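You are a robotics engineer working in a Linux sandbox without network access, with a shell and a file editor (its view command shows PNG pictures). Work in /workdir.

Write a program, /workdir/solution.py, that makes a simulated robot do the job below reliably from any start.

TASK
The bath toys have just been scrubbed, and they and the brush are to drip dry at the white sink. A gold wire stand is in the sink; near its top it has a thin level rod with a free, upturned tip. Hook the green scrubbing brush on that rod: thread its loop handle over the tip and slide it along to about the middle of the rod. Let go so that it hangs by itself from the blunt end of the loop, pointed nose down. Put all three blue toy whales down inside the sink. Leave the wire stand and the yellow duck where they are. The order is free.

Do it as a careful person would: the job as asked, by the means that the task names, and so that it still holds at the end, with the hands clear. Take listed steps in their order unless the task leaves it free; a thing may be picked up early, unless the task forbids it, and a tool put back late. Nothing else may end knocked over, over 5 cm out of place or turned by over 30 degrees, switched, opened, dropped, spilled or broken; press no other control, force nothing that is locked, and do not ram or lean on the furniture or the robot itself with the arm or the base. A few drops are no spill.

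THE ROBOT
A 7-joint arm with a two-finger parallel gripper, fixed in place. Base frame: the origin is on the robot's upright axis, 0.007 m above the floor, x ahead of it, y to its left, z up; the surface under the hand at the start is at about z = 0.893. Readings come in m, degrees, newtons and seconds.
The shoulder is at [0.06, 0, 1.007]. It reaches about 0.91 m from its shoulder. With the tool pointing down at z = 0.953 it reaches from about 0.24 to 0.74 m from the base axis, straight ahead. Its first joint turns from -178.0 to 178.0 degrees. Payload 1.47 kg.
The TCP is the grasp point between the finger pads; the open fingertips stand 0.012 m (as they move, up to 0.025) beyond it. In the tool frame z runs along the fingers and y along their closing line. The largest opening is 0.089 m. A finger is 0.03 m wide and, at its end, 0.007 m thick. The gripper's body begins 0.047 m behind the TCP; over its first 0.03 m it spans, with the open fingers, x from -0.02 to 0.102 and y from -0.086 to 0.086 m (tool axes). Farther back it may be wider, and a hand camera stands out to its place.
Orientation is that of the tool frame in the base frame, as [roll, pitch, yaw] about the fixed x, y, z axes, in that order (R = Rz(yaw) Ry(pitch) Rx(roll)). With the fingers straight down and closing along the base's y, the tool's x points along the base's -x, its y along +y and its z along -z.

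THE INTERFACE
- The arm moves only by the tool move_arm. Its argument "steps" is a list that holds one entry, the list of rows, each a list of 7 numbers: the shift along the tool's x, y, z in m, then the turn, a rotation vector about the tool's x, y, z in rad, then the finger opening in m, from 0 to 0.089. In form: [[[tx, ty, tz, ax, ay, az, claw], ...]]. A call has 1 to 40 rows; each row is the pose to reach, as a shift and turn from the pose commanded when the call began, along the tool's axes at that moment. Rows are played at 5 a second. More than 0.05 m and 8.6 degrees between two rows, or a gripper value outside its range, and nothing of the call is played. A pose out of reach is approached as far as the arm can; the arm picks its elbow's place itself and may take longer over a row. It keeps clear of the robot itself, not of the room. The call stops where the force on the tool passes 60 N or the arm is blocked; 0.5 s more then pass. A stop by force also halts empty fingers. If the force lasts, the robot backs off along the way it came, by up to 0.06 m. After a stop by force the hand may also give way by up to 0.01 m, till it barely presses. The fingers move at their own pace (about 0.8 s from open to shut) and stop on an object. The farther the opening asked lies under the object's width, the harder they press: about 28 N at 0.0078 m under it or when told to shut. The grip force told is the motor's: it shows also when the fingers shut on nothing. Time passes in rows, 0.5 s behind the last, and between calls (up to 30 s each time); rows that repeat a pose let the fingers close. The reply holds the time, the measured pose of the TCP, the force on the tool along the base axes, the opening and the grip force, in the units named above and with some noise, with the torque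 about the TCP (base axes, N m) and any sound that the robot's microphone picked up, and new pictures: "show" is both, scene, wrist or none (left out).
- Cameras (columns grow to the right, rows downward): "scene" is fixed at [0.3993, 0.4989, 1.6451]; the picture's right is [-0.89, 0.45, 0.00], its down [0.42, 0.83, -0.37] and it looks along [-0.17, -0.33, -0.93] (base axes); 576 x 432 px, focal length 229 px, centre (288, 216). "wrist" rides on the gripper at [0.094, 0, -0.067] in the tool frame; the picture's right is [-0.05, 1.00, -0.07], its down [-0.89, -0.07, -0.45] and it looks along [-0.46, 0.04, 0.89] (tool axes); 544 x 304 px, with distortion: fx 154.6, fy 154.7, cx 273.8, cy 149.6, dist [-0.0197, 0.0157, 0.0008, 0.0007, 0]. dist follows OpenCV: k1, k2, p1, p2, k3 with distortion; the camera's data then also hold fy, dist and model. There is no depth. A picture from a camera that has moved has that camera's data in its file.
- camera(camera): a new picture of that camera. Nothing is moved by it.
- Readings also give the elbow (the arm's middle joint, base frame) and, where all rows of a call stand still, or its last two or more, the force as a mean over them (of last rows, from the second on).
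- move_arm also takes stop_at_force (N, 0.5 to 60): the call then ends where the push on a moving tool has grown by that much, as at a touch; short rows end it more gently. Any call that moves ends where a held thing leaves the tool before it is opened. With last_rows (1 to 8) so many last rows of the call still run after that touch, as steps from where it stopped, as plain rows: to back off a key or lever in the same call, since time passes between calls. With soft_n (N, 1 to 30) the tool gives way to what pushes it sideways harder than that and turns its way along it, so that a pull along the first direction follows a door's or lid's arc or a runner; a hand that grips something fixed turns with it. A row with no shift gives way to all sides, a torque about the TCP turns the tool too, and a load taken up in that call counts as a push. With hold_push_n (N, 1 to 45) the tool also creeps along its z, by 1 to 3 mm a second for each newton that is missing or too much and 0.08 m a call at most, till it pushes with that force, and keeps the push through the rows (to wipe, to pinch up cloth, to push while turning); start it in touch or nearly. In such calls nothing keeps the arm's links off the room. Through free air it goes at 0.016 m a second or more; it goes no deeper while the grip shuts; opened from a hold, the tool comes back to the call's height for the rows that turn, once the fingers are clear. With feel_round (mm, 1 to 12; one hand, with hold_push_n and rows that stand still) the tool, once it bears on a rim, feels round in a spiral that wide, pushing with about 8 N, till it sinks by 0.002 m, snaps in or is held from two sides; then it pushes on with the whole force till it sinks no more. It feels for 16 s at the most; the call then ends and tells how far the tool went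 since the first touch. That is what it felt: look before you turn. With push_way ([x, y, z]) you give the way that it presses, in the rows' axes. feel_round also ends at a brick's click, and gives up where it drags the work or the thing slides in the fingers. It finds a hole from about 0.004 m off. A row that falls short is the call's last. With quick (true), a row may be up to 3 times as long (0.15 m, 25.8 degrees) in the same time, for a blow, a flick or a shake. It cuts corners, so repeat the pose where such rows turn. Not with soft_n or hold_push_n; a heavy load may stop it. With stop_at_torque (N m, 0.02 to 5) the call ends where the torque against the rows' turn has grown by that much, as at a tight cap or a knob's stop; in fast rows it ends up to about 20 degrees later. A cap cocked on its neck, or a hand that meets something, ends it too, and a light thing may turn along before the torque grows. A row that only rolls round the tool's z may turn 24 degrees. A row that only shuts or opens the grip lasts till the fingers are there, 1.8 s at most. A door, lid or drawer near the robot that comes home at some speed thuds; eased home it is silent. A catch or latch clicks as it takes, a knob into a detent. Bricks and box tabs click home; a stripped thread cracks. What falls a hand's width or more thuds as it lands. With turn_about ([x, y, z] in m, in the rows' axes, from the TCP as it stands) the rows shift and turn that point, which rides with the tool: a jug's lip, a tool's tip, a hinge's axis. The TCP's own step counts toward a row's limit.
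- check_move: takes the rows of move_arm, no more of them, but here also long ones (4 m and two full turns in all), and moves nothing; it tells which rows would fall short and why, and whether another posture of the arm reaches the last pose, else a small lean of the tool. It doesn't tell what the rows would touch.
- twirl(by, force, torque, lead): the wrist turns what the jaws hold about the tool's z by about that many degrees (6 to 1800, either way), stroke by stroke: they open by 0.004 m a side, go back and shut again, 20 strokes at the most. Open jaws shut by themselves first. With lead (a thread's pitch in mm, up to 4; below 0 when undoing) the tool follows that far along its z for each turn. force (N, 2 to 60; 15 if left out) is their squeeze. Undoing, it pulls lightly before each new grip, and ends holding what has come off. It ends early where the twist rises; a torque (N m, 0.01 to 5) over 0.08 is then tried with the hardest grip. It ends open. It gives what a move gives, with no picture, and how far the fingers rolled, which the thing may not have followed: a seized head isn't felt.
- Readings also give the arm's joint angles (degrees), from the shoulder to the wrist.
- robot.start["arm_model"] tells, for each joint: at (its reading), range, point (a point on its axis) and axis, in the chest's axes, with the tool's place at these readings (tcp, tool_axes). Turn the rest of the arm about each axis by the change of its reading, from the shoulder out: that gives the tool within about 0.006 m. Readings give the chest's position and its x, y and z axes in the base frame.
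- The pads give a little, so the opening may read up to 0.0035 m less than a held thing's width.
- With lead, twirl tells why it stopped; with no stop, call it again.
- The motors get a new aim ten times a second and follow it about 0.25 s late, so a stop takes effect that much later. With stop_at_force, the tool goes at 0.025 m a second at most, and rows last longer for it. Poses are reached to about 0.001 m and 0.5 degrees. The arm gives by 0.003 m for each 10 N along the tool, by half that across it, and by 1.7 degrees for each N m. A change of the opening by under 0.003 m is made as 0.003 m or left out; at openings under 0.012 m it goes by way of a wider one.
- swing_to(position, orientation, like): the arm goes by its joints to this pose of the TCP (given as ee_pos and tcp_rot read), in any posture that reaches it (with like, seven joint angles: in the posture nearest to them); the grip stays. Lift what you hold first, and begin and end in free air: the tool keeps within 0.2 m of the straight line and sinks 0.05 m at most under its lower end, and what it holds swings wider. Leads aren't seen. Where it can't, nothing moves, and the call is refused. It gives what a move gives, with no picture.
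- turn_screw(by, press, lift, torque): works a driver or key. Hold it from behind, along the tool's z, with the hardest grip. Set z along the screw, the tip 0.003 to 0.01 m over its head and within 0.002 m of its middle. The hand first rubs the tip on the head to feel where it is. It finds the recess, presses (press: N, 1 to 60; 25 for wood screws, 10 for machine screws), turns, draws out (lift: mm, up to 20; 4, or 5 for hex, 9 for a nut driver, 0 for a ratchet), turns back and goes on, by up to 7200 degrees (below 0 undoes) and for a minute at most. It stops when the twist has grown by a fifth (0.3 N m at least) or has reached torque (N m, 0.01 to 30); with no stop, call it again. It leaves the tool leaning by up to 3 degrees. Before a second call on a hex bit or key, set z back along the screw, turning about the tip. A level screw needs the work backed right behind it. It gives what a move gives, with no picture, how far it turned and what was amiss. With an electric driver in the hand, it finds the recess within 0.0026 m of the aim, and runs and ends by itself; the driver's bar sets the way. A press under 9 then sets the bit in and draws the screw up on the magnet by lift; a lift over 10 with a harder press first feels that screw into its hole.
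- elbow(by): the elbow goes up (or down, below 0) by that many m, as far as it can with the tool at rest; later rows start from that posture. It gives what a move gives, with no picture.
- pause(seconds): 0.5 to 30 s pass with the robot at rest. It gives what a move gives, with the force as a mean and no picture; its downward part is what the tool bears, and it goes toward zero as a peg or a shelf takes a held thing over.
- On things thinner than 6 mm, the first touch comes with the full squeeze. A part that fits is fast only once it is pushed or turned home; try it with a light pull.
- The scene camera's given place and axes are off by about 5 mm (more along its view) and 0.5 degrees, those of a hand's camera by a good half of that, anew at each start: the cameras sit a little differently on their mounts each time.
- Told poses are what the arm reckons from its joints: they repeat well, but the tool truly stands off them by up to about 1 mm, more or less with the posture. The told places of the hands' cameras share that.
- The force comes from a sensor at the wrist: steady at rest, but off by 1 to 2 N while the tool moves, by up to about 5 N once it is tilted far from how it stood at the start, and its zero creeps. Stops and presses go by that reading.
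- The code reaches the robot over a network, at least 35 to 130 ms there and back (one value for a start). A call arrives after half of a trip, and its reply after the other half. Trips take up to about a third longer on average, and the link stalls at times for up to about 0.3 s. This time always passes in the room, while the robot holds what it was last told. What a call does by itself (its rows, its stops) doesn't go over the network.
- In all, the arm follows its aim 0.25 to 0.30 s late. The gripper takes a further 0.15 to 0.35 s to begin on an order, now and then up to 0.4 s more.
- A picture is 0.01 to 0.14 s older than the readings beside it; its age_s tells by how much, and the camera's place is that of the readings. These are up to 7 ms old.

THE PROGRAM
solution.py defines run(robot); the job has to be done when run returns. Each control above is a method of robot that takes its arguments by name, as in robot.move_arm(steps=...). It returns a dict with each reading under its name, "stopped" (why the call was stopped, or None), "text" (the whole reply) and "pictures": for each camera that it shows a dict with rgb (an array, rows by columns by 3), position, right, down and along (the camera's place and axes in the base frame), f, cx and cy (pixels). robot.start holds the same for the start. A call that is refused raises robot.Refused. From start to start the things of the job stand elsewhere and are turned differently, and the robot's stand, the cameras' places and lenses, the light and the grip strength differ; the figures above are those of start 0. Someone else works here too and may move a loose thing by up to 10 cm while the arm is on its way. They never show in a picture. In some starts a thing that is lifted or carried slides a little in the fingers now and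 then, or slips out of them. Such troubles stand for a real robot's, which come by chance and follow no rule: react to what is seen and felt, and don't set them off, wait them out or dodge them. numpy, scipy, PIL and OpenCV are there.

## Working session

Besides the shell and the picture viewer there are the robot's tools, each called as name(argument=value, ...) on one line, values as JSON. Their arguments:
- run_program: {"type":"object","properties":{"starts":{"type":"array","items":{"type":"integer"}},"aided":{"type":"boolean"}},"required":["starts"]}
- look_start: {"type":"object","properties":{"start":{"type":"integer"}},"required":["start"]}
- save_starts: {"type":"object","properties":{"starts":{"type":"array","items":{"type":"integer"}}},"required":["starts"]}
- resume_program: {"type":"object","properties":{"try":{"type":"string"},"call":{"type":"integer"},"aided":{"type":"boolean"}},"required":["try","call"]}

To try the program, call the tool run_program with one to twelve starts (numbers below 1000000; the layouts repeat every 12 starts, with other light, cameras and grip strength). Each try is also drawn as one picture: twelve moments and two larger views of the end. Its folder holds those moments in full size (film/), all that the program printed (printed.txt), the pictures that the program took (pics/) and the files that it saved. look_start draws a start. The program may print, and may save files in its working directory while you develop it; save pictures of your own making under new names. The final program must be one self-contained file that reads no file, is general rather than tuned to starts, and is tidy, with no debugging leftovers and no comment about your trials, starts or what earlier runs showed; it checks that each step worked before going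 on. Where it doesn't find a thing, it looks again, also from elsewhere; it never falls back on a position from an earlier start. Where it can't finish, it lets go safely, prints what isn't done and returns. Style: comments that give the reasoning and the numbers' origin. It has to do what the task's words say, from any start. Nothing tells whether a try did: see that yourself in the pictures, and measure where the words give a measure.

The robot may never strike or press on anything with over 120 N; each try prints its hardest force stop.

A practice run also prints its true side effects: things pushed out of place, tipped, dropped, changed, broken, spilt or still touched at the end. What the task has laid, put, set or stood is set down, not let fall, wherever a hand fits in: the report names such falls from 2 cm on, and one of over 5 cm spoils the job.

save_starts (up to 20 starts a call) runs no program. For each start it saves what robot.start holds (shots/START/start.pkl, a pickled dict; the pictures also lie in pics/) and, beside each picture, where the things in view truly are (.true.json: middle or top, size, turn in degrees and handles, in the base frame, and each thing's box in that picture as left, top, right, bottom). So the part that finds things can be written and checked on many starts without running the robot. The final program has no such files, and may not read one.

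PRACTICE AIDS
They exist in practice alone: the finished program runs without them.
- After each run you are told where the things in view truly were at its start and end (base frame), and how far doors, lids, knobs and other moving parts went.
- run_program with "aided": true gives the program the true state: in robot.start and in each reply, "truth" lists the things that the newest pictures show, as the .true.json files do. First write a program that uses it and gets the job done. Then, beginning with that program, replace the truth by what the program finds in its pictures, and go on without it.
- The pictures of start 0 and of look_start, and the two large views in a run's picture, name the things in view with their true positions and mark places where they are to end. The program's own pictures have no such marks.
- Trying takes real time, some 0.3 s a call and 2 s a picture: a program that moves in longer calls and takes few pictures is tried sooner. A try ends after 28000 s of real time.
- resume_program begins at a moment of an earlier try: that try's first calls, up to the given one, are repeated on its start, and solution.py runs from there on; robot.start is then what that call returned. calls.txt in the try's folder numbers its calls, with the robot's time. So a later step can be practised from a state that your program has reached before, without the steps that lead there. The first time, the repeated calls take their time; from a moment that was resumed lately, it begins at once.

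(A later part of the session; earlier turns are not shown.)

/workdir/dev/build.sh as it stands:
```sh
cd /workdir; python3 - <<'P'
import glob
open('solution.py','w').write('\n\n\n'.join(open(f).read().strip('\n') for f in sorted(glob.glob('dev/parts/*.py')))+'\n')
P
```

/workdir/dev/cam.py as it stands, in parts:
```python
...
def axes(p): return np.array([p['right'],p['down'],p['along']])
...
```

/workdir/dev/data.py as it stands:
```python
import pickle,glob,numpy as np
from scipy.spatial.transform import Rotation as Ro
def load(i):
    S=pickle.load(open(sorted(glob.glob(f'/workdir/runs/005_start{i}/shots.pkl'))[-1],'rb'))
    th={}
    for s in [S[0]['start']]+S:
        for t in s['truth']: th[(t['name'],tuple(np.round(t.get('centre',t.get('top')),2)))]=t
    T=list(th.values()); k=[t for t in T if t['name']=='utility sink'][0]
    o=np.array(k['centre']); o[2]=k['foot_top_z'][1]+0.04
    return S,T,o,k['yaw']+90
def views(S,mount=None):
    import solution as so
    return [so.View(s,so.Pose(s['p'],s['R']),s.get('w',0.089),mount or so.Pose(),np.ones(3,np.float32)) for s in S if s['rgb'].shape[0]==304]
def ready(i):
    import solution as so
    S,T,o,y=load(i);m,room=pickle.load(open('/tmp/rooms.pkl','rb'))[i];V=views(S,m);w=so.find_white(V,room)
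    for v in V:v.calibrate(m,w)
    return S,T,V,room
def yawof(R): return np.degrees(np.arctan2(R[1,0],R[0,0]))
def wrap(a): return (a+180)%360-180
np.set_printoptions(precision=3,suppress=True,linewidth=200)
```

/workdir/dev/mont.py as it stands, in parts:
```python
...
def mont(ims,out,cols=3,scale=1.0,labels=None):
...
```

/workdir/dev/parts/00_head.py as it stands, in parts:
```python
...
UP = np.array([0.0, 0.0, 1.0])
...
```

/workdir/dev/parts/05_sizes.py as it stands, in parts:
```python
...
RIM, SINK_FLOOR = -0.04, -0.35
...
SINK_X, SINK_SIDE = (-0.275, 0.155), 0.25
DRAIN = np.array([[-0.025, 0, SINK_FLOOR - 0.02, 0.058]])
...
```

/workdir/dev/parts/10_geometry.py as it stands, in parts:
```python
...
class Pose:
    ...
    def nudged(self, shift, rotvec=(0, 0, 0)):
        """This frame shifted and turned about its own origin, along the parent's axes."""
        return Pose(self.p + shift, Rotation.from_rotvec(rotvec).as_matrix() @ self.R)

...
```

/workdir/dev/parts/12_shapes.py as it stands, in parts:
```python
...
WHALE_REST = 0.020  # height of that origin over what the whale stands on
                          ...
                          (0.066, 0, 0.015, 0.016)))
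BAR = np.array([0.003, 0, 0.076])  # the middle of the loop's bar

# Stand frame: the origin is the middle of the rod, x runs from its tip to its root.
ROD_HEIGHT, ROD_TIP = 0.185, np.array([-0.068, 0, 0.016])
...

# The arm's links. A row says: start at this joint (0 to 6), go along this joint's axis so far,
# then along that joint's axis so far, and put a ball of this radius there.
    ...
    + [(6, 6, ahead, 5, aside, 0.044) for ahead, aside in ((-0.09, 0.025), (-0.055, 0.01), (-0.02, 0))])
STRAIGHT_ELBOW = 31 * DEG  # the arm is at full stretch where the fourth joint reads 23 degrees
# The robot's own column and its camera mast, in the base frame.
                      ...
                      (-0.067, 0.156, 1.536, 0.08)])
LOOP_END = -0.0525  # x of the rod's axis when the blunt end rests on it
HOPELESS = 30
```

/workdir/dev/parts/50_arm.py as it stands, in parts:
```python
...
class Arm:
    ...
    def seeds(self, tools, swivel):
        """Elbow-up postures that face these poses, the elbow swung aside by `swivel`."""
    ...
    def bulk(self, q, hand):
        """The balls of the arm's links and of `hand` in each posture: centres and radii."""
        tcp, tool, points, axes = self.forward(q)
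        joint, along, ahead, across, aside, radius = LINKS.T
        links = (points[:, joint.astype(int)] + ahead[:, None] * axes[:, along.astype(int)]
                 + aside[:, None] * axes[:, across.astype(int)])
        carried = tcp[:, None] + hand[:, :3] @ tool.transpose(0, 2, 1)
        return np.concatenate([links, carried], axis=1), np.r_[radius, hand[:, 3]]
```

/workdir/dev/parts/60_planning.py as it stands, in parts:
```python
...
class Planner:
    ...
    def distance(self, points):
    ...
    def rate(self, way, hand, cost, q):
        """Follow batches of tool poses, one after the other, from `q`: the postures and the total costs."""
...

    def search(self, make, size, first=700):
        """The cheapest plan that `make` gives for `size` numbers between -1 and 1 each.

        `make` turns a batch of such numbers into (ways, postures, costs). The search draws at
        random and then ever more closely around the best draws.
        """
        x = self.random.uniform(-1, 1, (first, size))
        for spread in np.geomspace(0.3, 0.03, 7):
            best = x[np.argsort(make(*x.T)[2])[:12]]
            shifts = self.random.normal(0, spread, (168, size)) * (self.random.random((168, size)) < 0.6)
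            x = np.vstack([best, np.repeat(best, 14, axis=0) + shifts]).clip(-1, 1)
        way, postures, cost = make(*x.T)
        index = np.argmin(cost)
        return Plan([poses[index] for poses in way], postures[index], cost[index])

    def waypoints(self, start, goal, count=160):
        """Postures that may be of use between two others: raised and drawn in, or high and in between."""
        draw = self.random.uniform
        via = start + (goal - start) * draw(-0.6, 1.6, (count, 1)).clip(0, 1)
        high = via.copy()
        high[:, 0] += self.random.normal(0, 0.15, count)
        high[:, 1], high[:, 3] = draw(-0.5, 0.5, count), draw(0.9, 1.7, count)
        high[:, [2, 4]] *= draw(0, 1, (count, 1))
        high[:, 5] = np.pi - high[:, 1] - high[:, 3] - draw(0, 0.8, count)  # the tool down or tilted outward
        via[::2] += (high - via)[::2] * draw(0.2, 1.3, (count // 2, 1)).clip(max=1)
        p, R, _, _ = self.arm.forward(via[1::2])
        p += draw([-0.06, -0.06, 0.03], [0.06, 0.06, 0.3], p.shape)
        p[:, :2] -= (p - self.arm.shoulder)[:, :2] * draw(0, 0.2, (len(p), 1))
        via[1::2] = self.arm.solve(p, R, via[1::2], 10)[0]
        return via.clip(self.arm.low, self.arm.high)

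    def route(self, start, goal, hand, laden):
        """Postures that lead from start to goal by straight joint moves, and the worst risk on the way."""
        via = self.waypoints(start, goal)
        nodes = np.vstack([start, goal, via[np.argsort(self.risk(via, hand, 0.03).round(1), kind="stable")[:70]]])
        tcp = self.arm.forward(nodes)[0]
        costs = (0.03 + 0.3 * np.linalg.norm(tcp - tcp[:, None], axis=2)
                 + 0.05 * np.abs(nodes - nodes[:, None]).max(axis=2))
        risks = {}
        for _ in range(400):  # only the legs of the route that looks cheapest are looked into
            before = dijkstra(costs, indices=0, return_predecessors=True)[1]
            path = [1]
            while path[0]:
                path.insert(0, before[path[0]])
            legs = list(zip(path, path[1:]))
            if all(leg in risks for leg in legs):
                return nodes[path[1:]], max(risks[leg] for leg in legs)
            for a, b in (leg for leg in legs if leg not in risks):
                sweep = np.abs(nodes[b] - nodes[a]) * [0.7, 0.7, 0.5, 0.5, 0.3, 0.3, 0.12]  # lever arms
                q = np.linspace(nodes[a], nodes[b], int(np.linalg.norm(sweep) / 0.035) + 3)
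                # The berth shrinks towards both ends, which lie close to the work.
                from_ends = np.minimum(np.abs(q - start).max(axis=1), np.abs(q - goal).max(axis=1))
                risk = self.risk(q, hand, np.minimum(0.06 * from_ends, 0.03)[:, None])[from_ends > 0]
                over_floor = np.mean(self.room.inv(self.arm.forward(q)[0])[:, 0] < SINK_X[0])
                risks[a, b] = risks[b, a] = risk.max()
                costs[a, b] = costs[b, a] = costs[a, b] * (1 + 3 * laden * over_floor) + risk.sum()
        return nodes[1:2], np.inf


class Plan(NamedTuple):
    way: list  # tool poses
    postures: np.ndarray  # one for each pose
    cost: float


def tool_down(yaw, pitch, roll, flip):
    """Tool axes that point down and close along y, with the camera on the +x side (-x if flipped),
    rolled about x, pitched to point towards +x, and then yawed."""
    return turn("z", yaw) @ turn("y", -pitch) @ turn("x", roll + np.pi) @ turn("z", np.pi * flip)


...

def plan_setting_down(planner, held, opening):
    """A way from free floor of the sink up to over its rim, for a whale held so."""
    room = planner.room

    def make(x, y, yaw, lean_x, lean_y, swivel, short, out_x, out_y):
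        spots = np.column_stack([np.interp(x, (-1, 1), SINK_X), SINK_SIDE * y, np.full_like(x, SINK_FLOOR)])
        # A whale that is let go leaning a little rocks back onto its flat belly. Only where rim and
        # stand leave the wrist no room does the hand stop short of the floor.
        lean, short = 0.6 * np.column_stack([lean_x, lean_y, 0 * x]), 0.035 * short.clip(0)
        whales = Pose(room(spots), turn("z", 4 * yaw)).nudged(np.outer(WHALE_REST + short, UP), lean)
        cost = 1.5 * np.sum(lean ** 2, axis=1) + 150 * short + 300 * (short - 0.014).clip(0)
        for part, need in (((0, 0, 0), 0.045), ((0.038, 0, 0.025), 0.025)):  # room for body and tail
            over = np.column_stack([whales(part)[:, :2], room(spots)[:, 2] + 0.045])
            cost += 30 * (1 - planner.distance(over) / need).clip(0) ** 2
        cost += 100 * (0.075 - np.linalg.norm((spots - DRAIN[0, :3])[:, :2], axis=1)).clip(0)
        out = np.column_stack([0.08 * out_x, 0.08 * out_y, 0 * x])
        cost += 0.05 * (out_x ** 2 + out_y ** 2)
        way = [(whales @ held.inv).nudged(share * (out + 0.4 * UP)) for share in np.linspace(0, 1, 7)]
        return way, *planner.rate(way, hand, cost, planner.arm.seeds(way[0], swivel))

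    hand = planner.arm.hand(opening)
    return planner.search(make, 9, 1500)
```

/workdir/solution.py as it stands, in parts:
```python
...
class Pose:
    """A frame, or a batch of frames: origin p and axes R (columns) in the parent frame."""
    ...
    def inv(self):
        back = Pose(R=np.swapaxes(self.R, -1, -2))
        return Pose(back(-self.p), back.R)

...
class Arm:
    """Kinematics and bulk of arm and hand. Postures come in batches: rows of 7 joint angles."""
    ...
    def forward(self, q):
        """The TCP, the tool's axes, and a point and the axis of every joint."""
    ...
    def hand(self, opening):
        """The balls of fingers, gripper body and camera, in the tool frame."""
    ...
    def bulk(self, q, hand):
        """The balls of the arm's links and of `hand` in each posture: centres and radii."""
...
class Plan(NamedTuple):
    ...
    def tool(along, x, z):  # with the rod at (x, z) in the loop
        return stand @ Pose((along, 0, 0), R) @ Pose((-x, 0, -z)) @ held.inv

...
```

View /workdir/v/m.png

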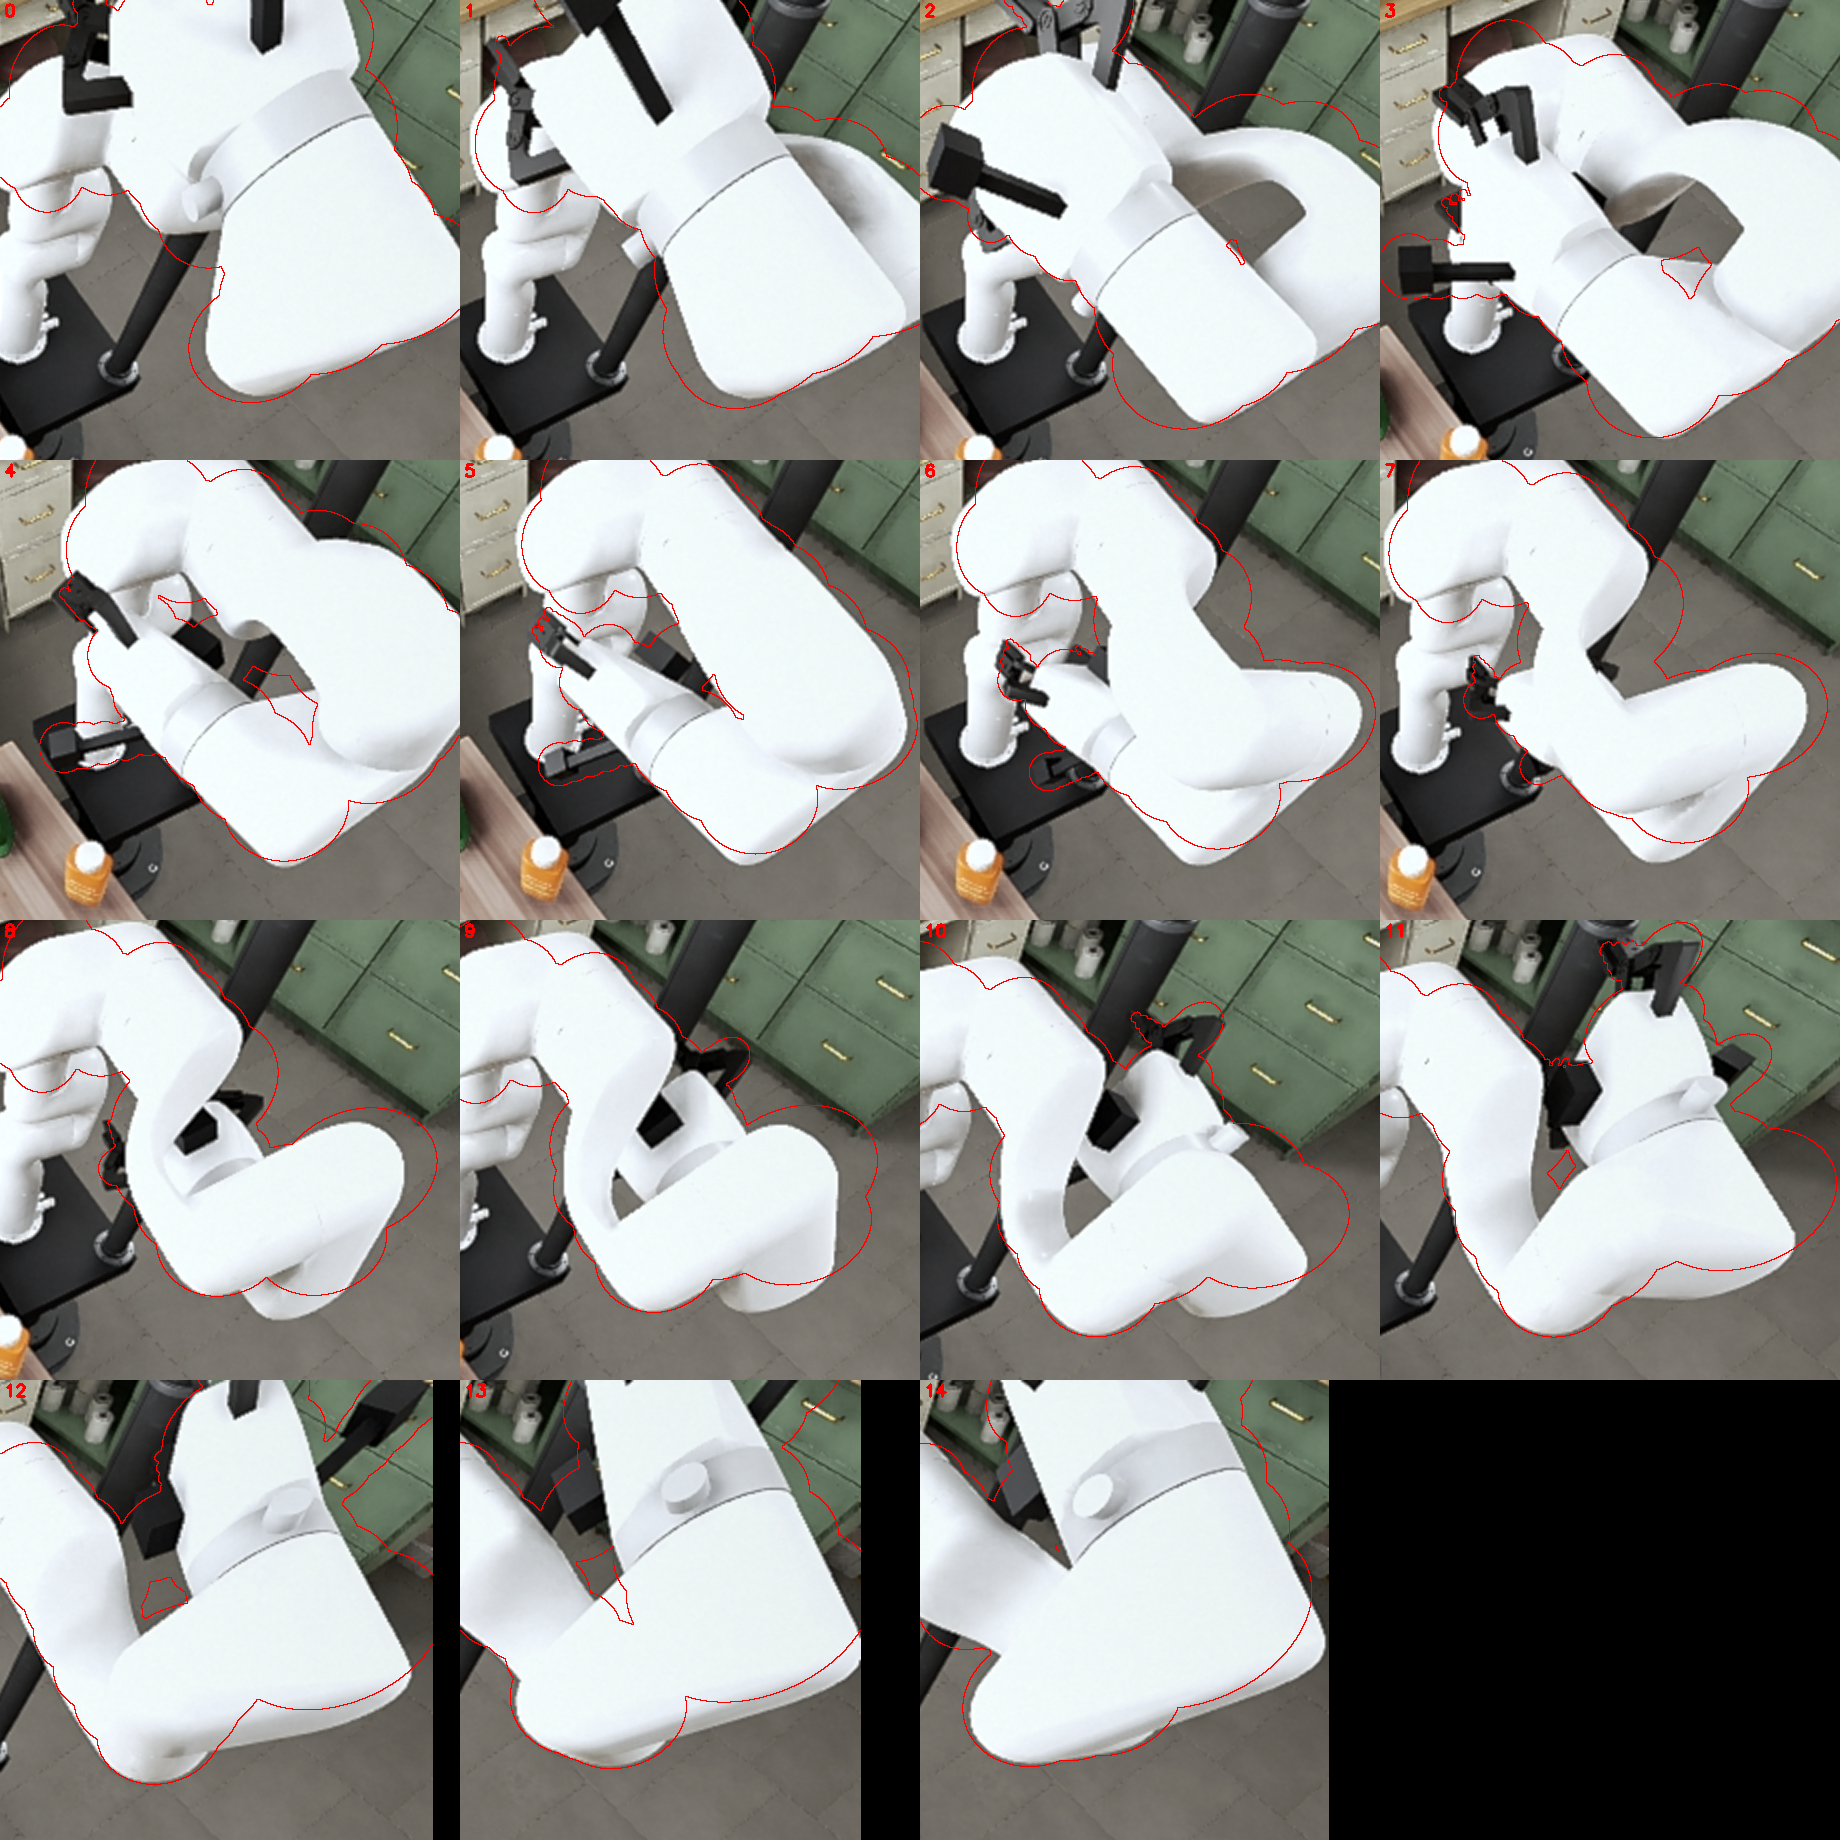

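```bash
cd /workdir && cat > dev/t_turn2.py <<'E'
import sys,time;sys.path[:0]=['dev','.']
from data import *;from mont import mont
from solution import *
s,L=pickle.load(open('runs/008_start0/shots.pkl','rb'))
w=s['pictures']['wrist'];tool=Pose(s['ee_pos'],Ro.from_euler('xyz',s['tcp_rot'],degrees=True).as_matrix())
arm=Arm(s,tool.inv@Pose(w['position'],np.column_stack([w[k] for k in('right','down','along')])))
# frame: origin joint6 point, x along joint5 axis, y along joint 6 axis
c=0.003;X,Y,Z=np.arange(-.25,.12,c),np.arange(-.12,.12,c),np.arange(-.22,.22,c)
G=np.stack(np.meshgrid(X,Y,Z,indexing='ij'),-1);occ=np.zeros(G.shape[:3])
def frame(q):
    _,_,P,A=arm.forward(np.radians(q));return Pose(P[0,5],np.column_stack([A[0,4],A[0,5],np.cross(A[0,4],A[0,5])])),P[0],A[0]
for x in L[1:]:
    pic=x['pictures']['scene'];F,P,A=frame(x['joint angles'])
    cam=Pose(pic['position'],np.column_stack([pic[k] for k in('right','down','along')]))
    m=(pic['rgb'].min(2)>165)|(np.abs(pic['rgb'].astype(int)-L[0]['pictures']['scene']['rgb']).max(2)>35)
    m=cv2.morphologyEx(m.astype(np.uint8),cv2.MORPH_CLOSE,np.ones((3,3)))
    p=cam.inv(F(G));px=np.round(p[...,:2]/np.maximum(p[...,2:],1e-3)*pic['f']+[pic['cx']-.5,pic['cy']-.5]).astype(int)
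    ok=(px>=0).all(-1)&(px[...,0]<576)&(px[...,1]<432);px=px.clip(0,[575,431])
    occ+=ok&(m[px[...,1],px[...,0]]==0)
occ=occ==0
print(F.inv(P).round(3),(A@F.R).round(2))
C,r=arm.bulk(np.radians(x['joint angles']),arm.hand(0.089));C=F.inv(C[0])
ims=[];lab=[]
for y in np.arange(-.105,.08,.015):
    j=int(round((y+.12)/c));im=cv2.cvtColor(cv2.resize(occ[:,j].T.astype(np.uint8)*200,None,fx=3,fy=3,interpolation=0),cv2.COLOR_GRAY2BGR)
    for g in np.arange(-.2,.21,.05):
        cv2.line(im,(int((g+.25)*1000),0),(int((g+.25)*1000),500),(0,100+155*(abs(g)<1e-6).item(),0));cv2.line(im,(0,int((g+.22)*1000)),(500,int((g+.22)*1000)),(0,100+155*(abs(g)<1e-6).item(),0))
    for b,rr in zip(C,r):
        if abs(b[1]-y)<rr: cv2.circle(im,(int((b[0]+.25)*1000),int((b[2]+.22)*1000)),int(1000*np.sqrt(rr**2-(b[1]-y)**2)),(0,0,255))
    ims.append(im);lab.append('%.3f'%y)
mont(ims,'v/m.png',5,1,lab)
E
python3 dev/t_turn2.py
```

```text
[[-0.447 -0.143  0.326]
 [-0.447 -0.143  0.326]
 [-0.394 -0.027  0.062]
 [-0.343 -0.031  0.071]
 [ 0.     0.     0.   ]
 [ 0.     0.     0.   ]
 [-0.073 -0.    -0.099]] [[ 0.04  0.38 -0.92]
 [ 0.16 -0.92 -0.37]
 [ 0.18  0.39 -0.9 ]
 [ 0.   -0.92 -0.4 ]
 [ 1.   -0.   -0.  ]
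 [-0.    1.    0.  ]
 [-0.96 -0.   -0.27]]
```

View /workdir/v/m.png

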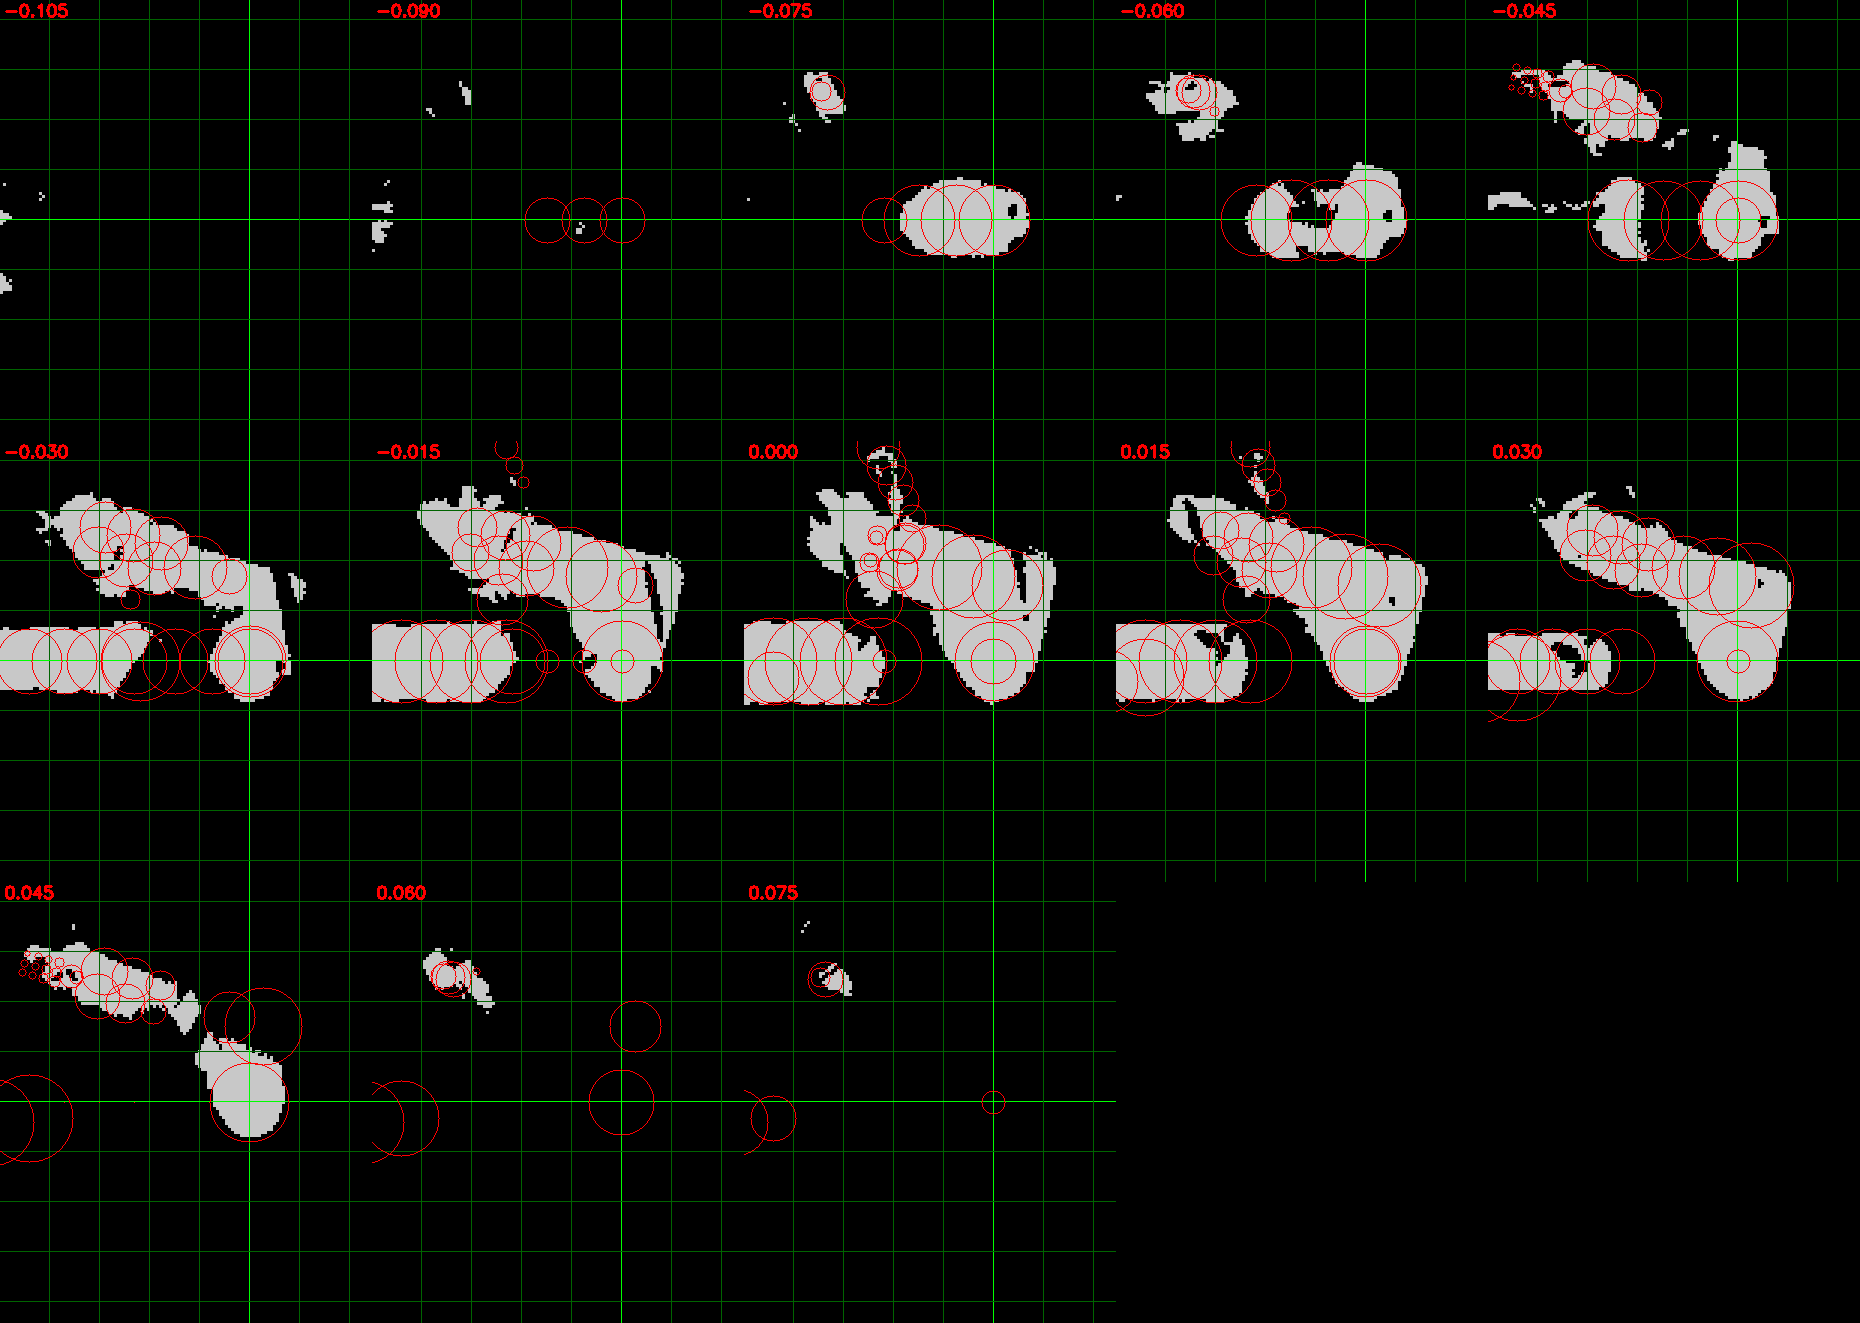

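```bash
cd /workdir && python3 - <<'E'
import re
p='dev/parts/12_shapes.py';s=open(p).read()
a=s.index("# The arm's links.");b=s.index("STRAIGHT_ELBOW")
s=s[:a]+'''# The arm's links, from their outlines in the scene camera. A row names two joints (0 to 6), then
# a ball's offset from the first (along its axis, along the other's, and across both) and its radius.
LINKS = np.array(
    [(2, 3, ahead, aside, 0, 0.052) for ahead, aside in ((-0.11, 0), (-0.06, 0.02))]
    + [(3, 4, ahead, 0, 0, 0.05) for ahead in (0.03, -0.015, -0.06)]
    + [(4, 3, ahead, aside, 0, 0.044) for ahead, aside in (
        (-0.3, -0.06), (-0.26, -0.05), (-0.23, -0.03), (-0.22, 0), (-0.185, 0), (-0.15, 0))]
    + [(4, 5, ahead, aside, 0, 0.041) for ahead, aside in (
        (-0.115, -0.022), (-0.075, -0.044), (-0.038, -0.05), (0, -0.05), (0, -0.015), (0, 0.02))]
    + [(6, 5, ahead, 0, across, 0.042) for ahead, across in ((-0.1, -0.035), (-0.1, 0), (-0.06, 0), (-0.02, 0))])
'''+s[b:]
s=s.replace("HOPELESS = 30\n","").replace("LOOP_END = -0.0525  # x of the rod's axis when the blunt end rests on it\n","")
s=s.replace("# the middle of the loop's bar\n","# the middle of the loop's bar\nLOOP_END = -0.0525  # x of the rod's axis when the blunt end rests on it\n")
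open(p,'w').write(s)
p='dev/parts/50_arm.py';s=open(p).read()
a=s.index("        joint, along, ahead");b=s.index("        carried =")
s=s[:a]+'''        joint, other = LINKS[:, :2].astype(int).T
        ahead, aside, across = LINKS[:, 2:5].T[..., None]
        links = (points[:, joint] + ahead * axes[:, joint] + aside * axes[:, other]
                 + across * np.cross(axes[:, joint], axes[:, other]))
'''+s[b:].replace("np.r_[radius,","np.r_[LINKS[:, 5],")
open(p,'w').write(s)
E
sh dev/build.sh; python3 dev/t_turn2.py >/dev/null; python3 dev/t_plan.py 10 1 4 6
```

```text
===  10 [-0.574  0.49   0.114]
brush 0.06 0.02 [ -34   37   40   72   -6  109 -150] arm 73(#18) hand 66 fing 62 [-38 -18   5 129 -43  61 -91] arm 217(#18) hand 45 fing 22 3.1s   route 2 0.00 0.3s
 whale r0.30 0.00 tilt 0 arm 158(#20) hand 51 fing 13 0.8s | place 12.01 [-0.179 -0.111 -0.314] arm -7(#12) hand 23 fing 18 1.5s | routes 1 3 0.00 0.00 1.0s
 whale r0.60 0.52 tilt 17 arm 136(#18) hand 41 fing 3 1.4s | place 12.04 [-0.216 -0.055 -0.312] arm -7(#13) hand 7 fing 5 2.1s | routes 3 4 0.00 0.00 3.9s
 whale r0.72 0.95 tilt 23 arm 51(#20) hand 12 fing 3 1.7s | place 12.94 [-0.151 -0.049 -0.31 ] arm -5(#13) hand 15 fing 6 2.0s | routes 3 4 0.00 0.00 6.8s
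===  1 [-0.616  0.338  0.108]
brush 0.03 0.02 [  -4   15    3  100   34   71 -106] arm 186(#20) hand 78 fing 52 [ -19  -35   10  143  -39   55 -101] arm 33(#2) hand 47 fing 21 2.7s   route 2 0.00 0.2s
 whale r0.53 0.00 tilt 0 arm 158(#20) hand 51 fing 13 1.0s | place 0.04 [-0.09  -0.073 -0.33 ] arm 23(#12) hand 44 fing 6 1.9s | routes 1 2 0.00 0.00 0.8s
 whale r0.61 0.00 tilt 0 arm 158(#20) hand 27 fing 13 1.0s | place 0.14 [-0.16  -0.057 -0.33 ] arm 24(#12) hand 18 fing 4 3.7s | routes 1 3 inf 0.00 3.8s
 whale r0.75 0.51 tilt 17 arm 53(#4) hand 20 fing 1 1.1s | place 0.03 [-0.12  -0.154 -0.33 ] arm 25(#12) hand 13 fing 8 3.1s | routes 3 3 0.00 0.00 6.1s
===  4 [-0.64   0.302  0.114]
brush 0.03 0.02 [  4   5  -1 117 -39  43  77] arm 186(#20) hand 98 fing 62 [-49 -24   7 135 -44  64 -87] arm 35(#20) hand 22 fing 23 2.8s   route 3 0.00 0.7s
 whale r0.52 0.00 tilt 0 arm 158(#20) hand 51 fing 13 0.5s | place 0.13 [-0.131 -0.128 -0.33 ] arm 24(#12) hand 22 fing 3 2.4s | routes 2 3 0.00 0.00 1.5s
 whale r0.72 0.04 tilt 9 arm 158(#20) hand 39 fing 9 0.8s | place 0.06 [-0.133 -0.037 -0.33 ] arm 24(#12) hand 21 fing 4 2.7s | routes 3 3 0.00 0.00 3.5s
 whale r0.79 0.10 tilt 25 arm 143(#20) hand 24 fing 10 0.8s | place 0.23 [-0.069 -0.131 -0.33 ] arm 20(#16) hand 8 fing 5 2.7s | routes 2 3 0.00 0.00 3.4s
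===  6 [-0.622  0.318  0.101]
brush 0.03 0.02 [ 26 -16   3 133 -33  74 116] arm 185(#20) hand 97 fing 61 [-18 -34  10 141 -39  61 -97] arm 40(#2) hand 46 fing 22 2.4s   route 1 0.00 0.0s
 whale r0.56 0.00 tilt 0 arm 158(#20) hand 16 fing 13 2.7s | place 0.09 [-0.109 -0.131 -0.33 ] arm 27(#11) hand 47 fing 8 1.4s | routes 1 2 0.00 0.02 1.1s
 whale r0.58 0.00 tilt 0 arm 157(#20) hand 28 fing 13 3.4s | place 0.02 [-0.069 -0.066 -0.33 ] arm 26(#16) hand 24 fing 7 3.2s | routes 3 3 0.02 0.00 4.5s
 whale r0.60 0.00 tilt 0 arm 157(#20) hand 41 fing 12 3.1s | place 0.25 [-0.155 -0.071 -0.33 ] arm 21(#16) hand 24 fing 3 3.9s | routes 3 1 0.00 inf 5.9s
```

View /workdir/v/m.png

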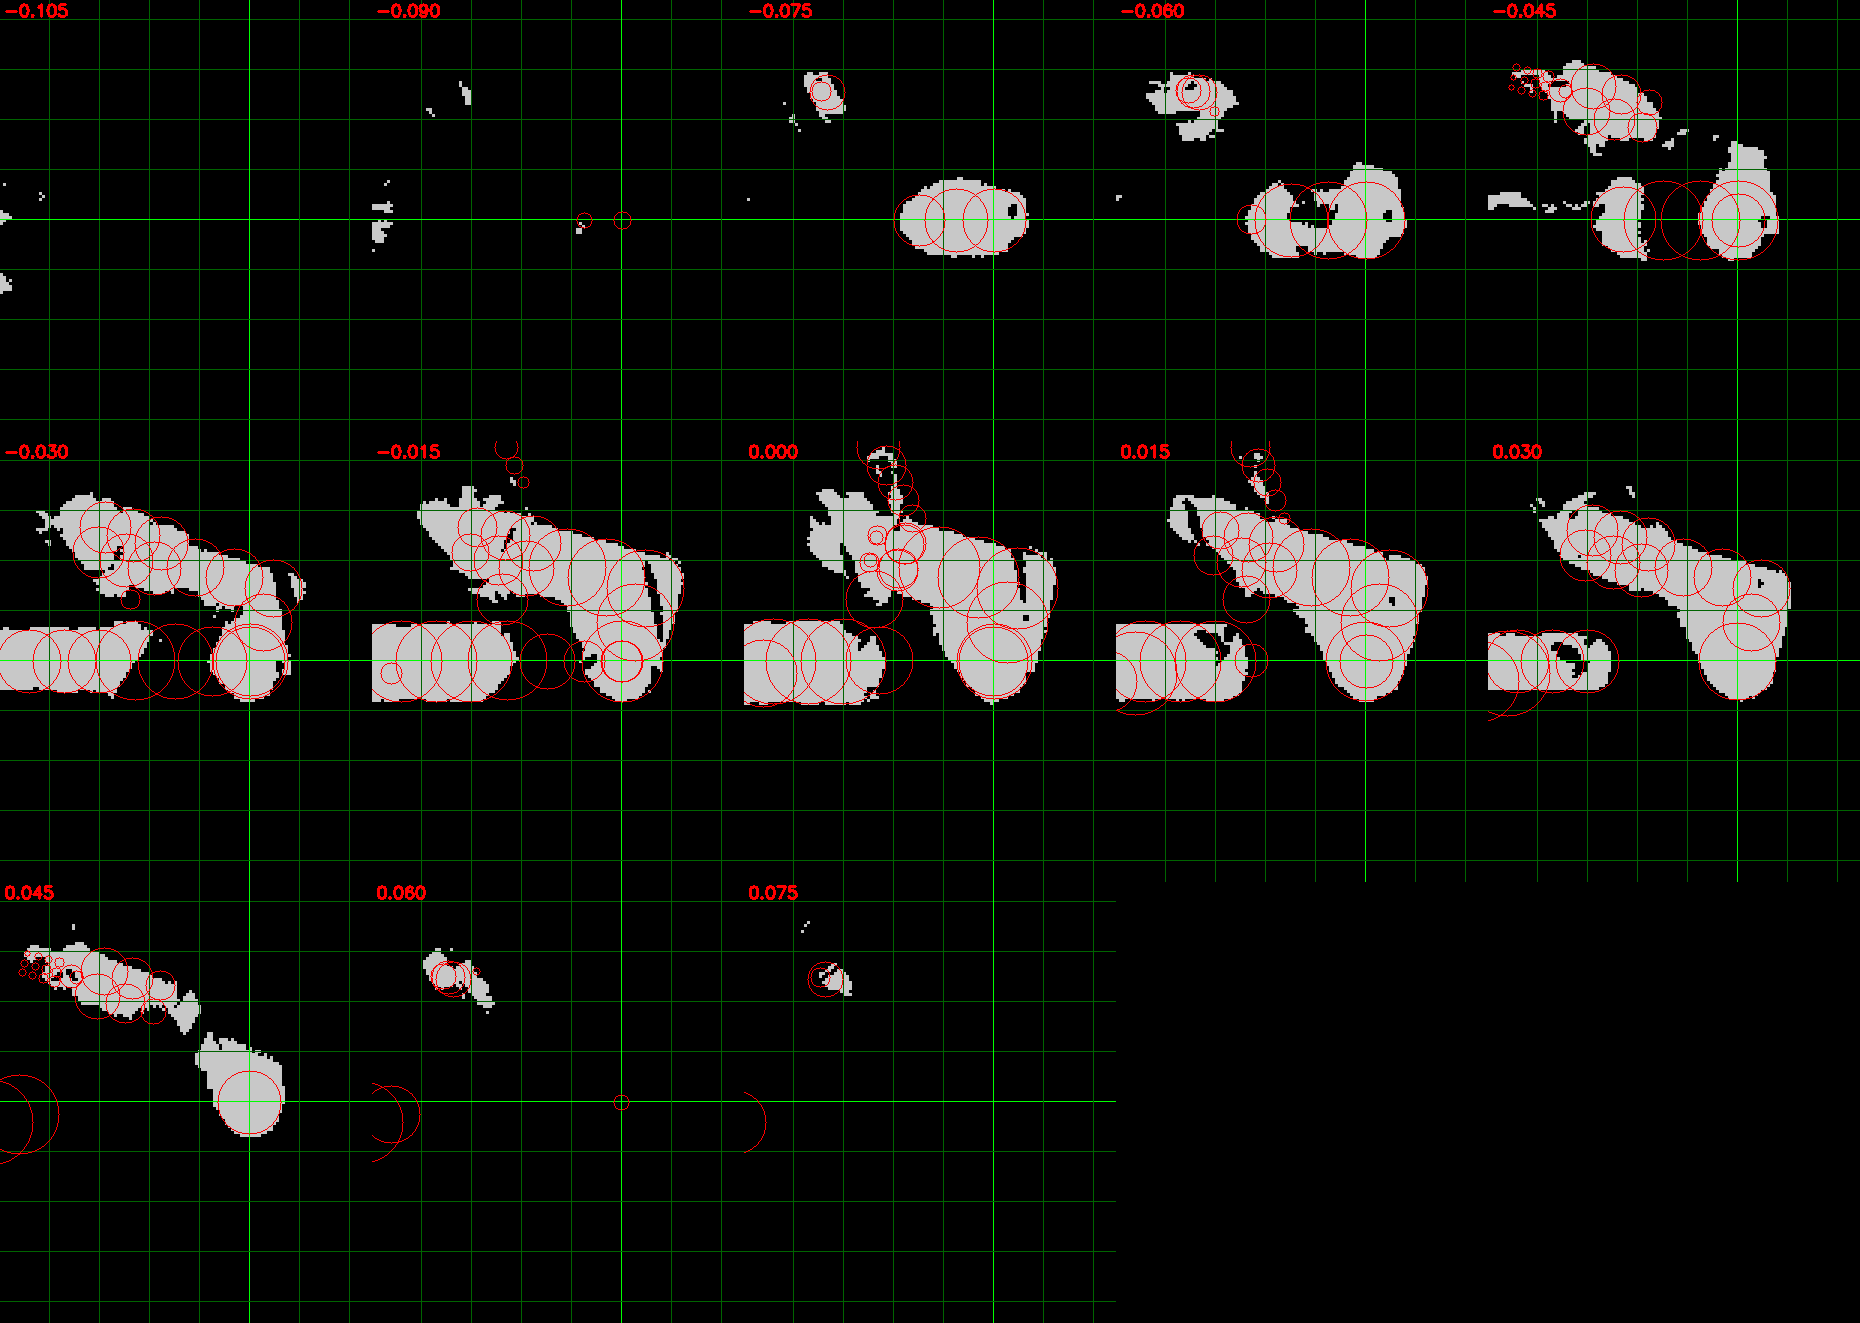

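```bash
cd /workdir && python3 - <<'E'
p='dev/parts/60_planning.py';s=open(p).read()
a=s.index("    def search(self");b=s.index("    def waypoints")
s=s[:a]+'''    def search(self, make, size, first=700):
        """The cheapest plan that `make` gives for `size` numbers between -1 and 1 each.

        `make` turns a batch of such numbers into (ways, postures, costs). The best of a random
        draw are bred by differential evolution, the longer the dearer they still are.
        """
        draw = self.random
        x = draw.uniform(-1, 1, (first, size))
        cost = make(*x.T)[2]
        for generation in range(45):
            order = np.argsort(cost)[:36]
            x, cost = x[order], cost[order]
            if cost[0] < 0.015 * generation or cost[-1] < 1.02 * cost[0]:
                break
            parent, a, b = x[(len(x) * draw.random((3, 100)) ** [[2], [1], [1]]).astype(int)]
            young = parent + draw.uniform(0.3, 1, (100, 1)) * (a - b) * (draw.random(a.shape) < 0.85)
            young = (young + draw.normal(0, 0.1 / (1 + generation), a.shape)).clip(-1, 1)
            x, cost = np.vstack([x, young]), np.r_[cost, make(*young.T)[2]]
        way, postures, cost = make(*x[[np.argmin(cost)]].T)
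        return Plan([poses[0] for poses in way], postures[0], cost[0])

'''+s[b:]
a=s.index("    def route(self");b=s.index("class Plan(Named")
s=s[:a]+'''    def route(self, start, goal, hand, laden):
        """Postures that lead from start to goal by straight joint moves, and the worst risk on the way."""
        def rate_leg(a, b):
            length = np.linalg.norm((b - a) * LEVERS)
            q = np.linspace(a, b, int(length / 0.035) + 3)
            # The berth shrinks towards both ends, which lie close to the work.
            from_ends = np.minimum(np.abs(q - start).max(axis=1), np.abs(q - goal).max(axis=1))
            risk = self.risk(q, hand, np.minimum(0.06 * from_ends, 0.03)[:, None]) * (from_ends > 0)
            over_floor = np.mean(self.room.inv(self.arm.forward(q)[0])[:, 0] < SINK_X[0])
            return risk.sum() + laden * length * over_floor, risk.max()  # wet things go over the counter

        direct = rate_leg(start, goal)
        if direct[0] < 0.03:
            return [goal], direct[1]
        via = self.waypoints(start, goal)
        nodes = np.vstack([start, via[np.argsort(self.risk(via, hand, 0.03).round(1), kind="stable")[:70]], goal])
        for power, stop in ((2, 0.001), (1, 0.04)):  # first by short hops, then by short cuts among these
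            costs = stop + 0.3 * np.linalg.norm((nodes - nodes[:, None]) * LEVERS, axis=2) ** power
            risks, legs = {}, [None]
            while not all(leg in risks for leg in legs):  # only what looks cheapest is looked into
                for a, b in set(legs) - set(risks) - {None}:
                    cost, risk = rate_leg(nodes[a], nodes[b])
                    costs[a, b] = costs[b, a] = costs[a, b] + cost
                    risks[a, b] = risks[b, a] = risk
                before, path = dijkstra(costs, indices=0, return_predecessors=True)[1], [len(nodes) - 1]
                while path[0]:
                    path.insert(0, before[path[0]])
                legs = list(zip(path, path[1:]))
            nodes = nodes[path]
        return nodes[1:], max(risks[leg] for leg in legs)


'''+s[b:]
a=s.index("def plan_setting_down")
s=s[:a]+'''def plan_setting_down(planner, held, opening):
    """A way from free floor of the sink up to over its rim, for a whale held so."""
    room = planner.room

    def make(x, y, yaw, tilt_x, tilt_y, swivel, short, out_x, out_y):
        spots = np.column_stack([np.interp(x, (-1, 1), SINK_X), SINK_SIDE * y, np.full_like(x, SINK_FLOOR)])
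        # Only where rim and stand leave the wrist no room does the hand stop short of the floor.
        short = 0.035 * short.clip(0)
        whales = Pose(room(spots), tool_down(4 * yaw, 0, 0, 0) @ held.R).nudged(
            np.outer(WHALE_REST + short, UP), 0.65 * np.column_stack([tilt_x, tilt_y, 0 * x]))
        # A whale that is let go leaning rocks back onto its flat belly.
        cost = 3 * (1 - whales.R[:, 2, 2]) + 100 * short + 150 * (short - 0.014).clip(0)
        for part, need in (((0, 0, 0), 0.045), ((0.038, 0, 0.025), 0.025)):  # room for body and tail
            over = np.column_stack([whales(part)[:, :2], room(spots)[:, 2] + 0.045])
            cost += 30 * (1 - planner.distance(over) / need).clip(0) ** 2
        cost += 100 * (0.075 - np.linalg.norm((spots - DRAIN[0, :3])[:, :2], axis=1)).clip(0)
        out = np.column_stack([0.08 * out_x, 0.08 * out_y, 0 * x])
        cost += 0.05 * (out_x ** 2 + out_y ** 2)
        way = [(whales @ held.inv).nudged(share * (out + 0.4 * UP)) for share in np.linspace(0, 1, 8) ** 1.3]
        return way, *planner.rate(way, hand, cost, planner.arm.seeds(way[0], swivel))

    hand = planner.arm.hand(opening)
    return planner.search(make, 9, 1500)
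'''
open(p,'w').write(s)
p='dev/parts/12_shapes.py';s=open(p).read()
s=s.replace("STRAIGHT_ELBOW =","LEVERS = np.array([0.7, 0.7, 0.5, 0.5, 0.3, 0.3, 0.12])  # about how far each joint swings the hand\nSTRAIGHT_ELBOW =")
open(p,'w').write(s)
E
sh dev/build.sh; python3 dev/t_plan.py 10 1 4 6
```

```text
===  10 [-0.574  0.49   0.114]
brush 0.07 0.02 [ -35   39   41   70   -7  111 -149] arm 67(#18) hand 64 fing 62 [-39 -19   6 129 -41  61 -93] arm 221(#18) hand 44 fing 23 1.8s   route 2 0.00 0.3s
 whale r0.30 0.01 tilt 5 arm 158(#20) hand 51 fing 13 0.4s | place 8.58 [-0.197 -0.062 -0.304] arm 0(#13) hand 15 fing 3 2.5s | routes 1 4 0.00 0.04 0.7s
 whale r0.60 0.50 tilt 17 arm 135(#18) hand 40 fing 2 1.5s | place 9.51 [-0.178 -0.123 -0.298] arm 0(#13) hand 9 fing 4 5.0s | routes 4 3 0.01 0.00 0.8s
 whale r0.72 0.95 tilt 23 arm 52(#20) hand 11 fing 3 1.4s | place 10.56 [-0.193  0.007 -0.296] arm 0(#13) hand 10 fing 2 4.3s | routes 3 4 0.00 0.00 1.3s
===  1 [-0.616  0.338  0.108]
brush 0.04 0.02 [   4   14   -4  100   33   70 -105] arm 192(#20) hand 77 fing 51 [-14 -36   7 145 -45  56 -95] arm 41(#2) hand 48 fing 23 1.5s   route 3 0.00 0.2s
 whale r0.53 0.01 tilt 6 arm 156(#20) hand 49 fing 11 0.5s | place 0.08 [-0.136 -0.125 -0.33 ] arm 23(#12) hand 43 fing 4 1.9s | routes 1 3 0.00 0.01 0.2s
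 whale r0.61 0.01 tilt 0 arm 158(#20) hand 23 fing 13 0.5s | place 0.06 [-0.08  -0.071 -0.33 ] arm 25(#10) hand 43 fing 7 2.5s | routes 4 4 0.00 0.01 0.6s
 whale r0.75 0.50 tilt 18 arm 42(#4) hand 20 fing 2 1.0s | place 0.09 [-0.214 -0.117 -0.33 ] arm 21(#12) hand 19 fing 3 3.0s | routes 3 3 0.01 0.00 0.6s
===  4 [-0.64   0.302  0.114]
brush 0.04 0.02 [ -1   4   5 119 -46  42  83] arm 180(#20) hand 96 fing 62 [-50 -24   6 133 -40  64 -91] arm 47(#20) hand 26 fing 22 1.6s   route 4 0.00 0.1s
 whale r0.52 0.01 tilt 4 arm 158(#20) hand 49 fing 11 0.3s | place 0.08 [-0.121 -0.129 -0.33 ] arm 22(#12) hand 36 fing 5 2.3s | routes 2 4 0.00 0.00 0.6s
 whale r0.72 0.06 tilt 10 arm 159(#20) hand 33 fing 9 0.5s | place 0.12 [-0.181 -0.071 -0.33 ] arm 24(#12) hand 10 fing 4 3.0s | routes 3 3 0.00 0.00 0.7s
 whale r0.79 0.10 tilt 24 arm 144(#20) hand 23 fing 10 0.7s | place 0.23 [-0.059 -0.107 -0.33 ] arm 21(#16) hand 25 fing 7 4.4s | routes 4 4 0.00 0.00 0.6s
===  6 [-0.622  0.318  0.101]
brush 0.04 0.02 [ 23 -16   6 133 -33  74 116] arm 184(#20) hand 96 fing 61 [-17 -33   9 140 -39  62 -97] arm 43(#2) hand 46 fing 20 1.2s   route 1 0.00 0.2s
 whale r0.56 0.00 tilt 3 arm 158(#20) hand 20 fing 11 1.1s | place 0.05 [-0.085 -0.1   -0.33 ] arm 25(#10) hand 44 fing 6 1.3s | routes 1 3 0.00 0.04 0.9s
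 whale r0.58 0.01 tilt 6 arm 156(#20) hand 34 fing 10 1.3s | place 0.18 [-0.149 -0.115 -0.33 ] arm 23(#12) hand 18 fing 7 4.0s | routes 3 3 0.00 0.01 0.6s
 whale r0.60 0.01 tilt 6 arm 156(#20) hand 50 fing 11 1.2s | place 0.24 [-0.104 -0.16  -0.33 ] arm 20(#11) hand 16 fing 5 4.3s | routes 3 3 0.00 0.00 0.7s
```

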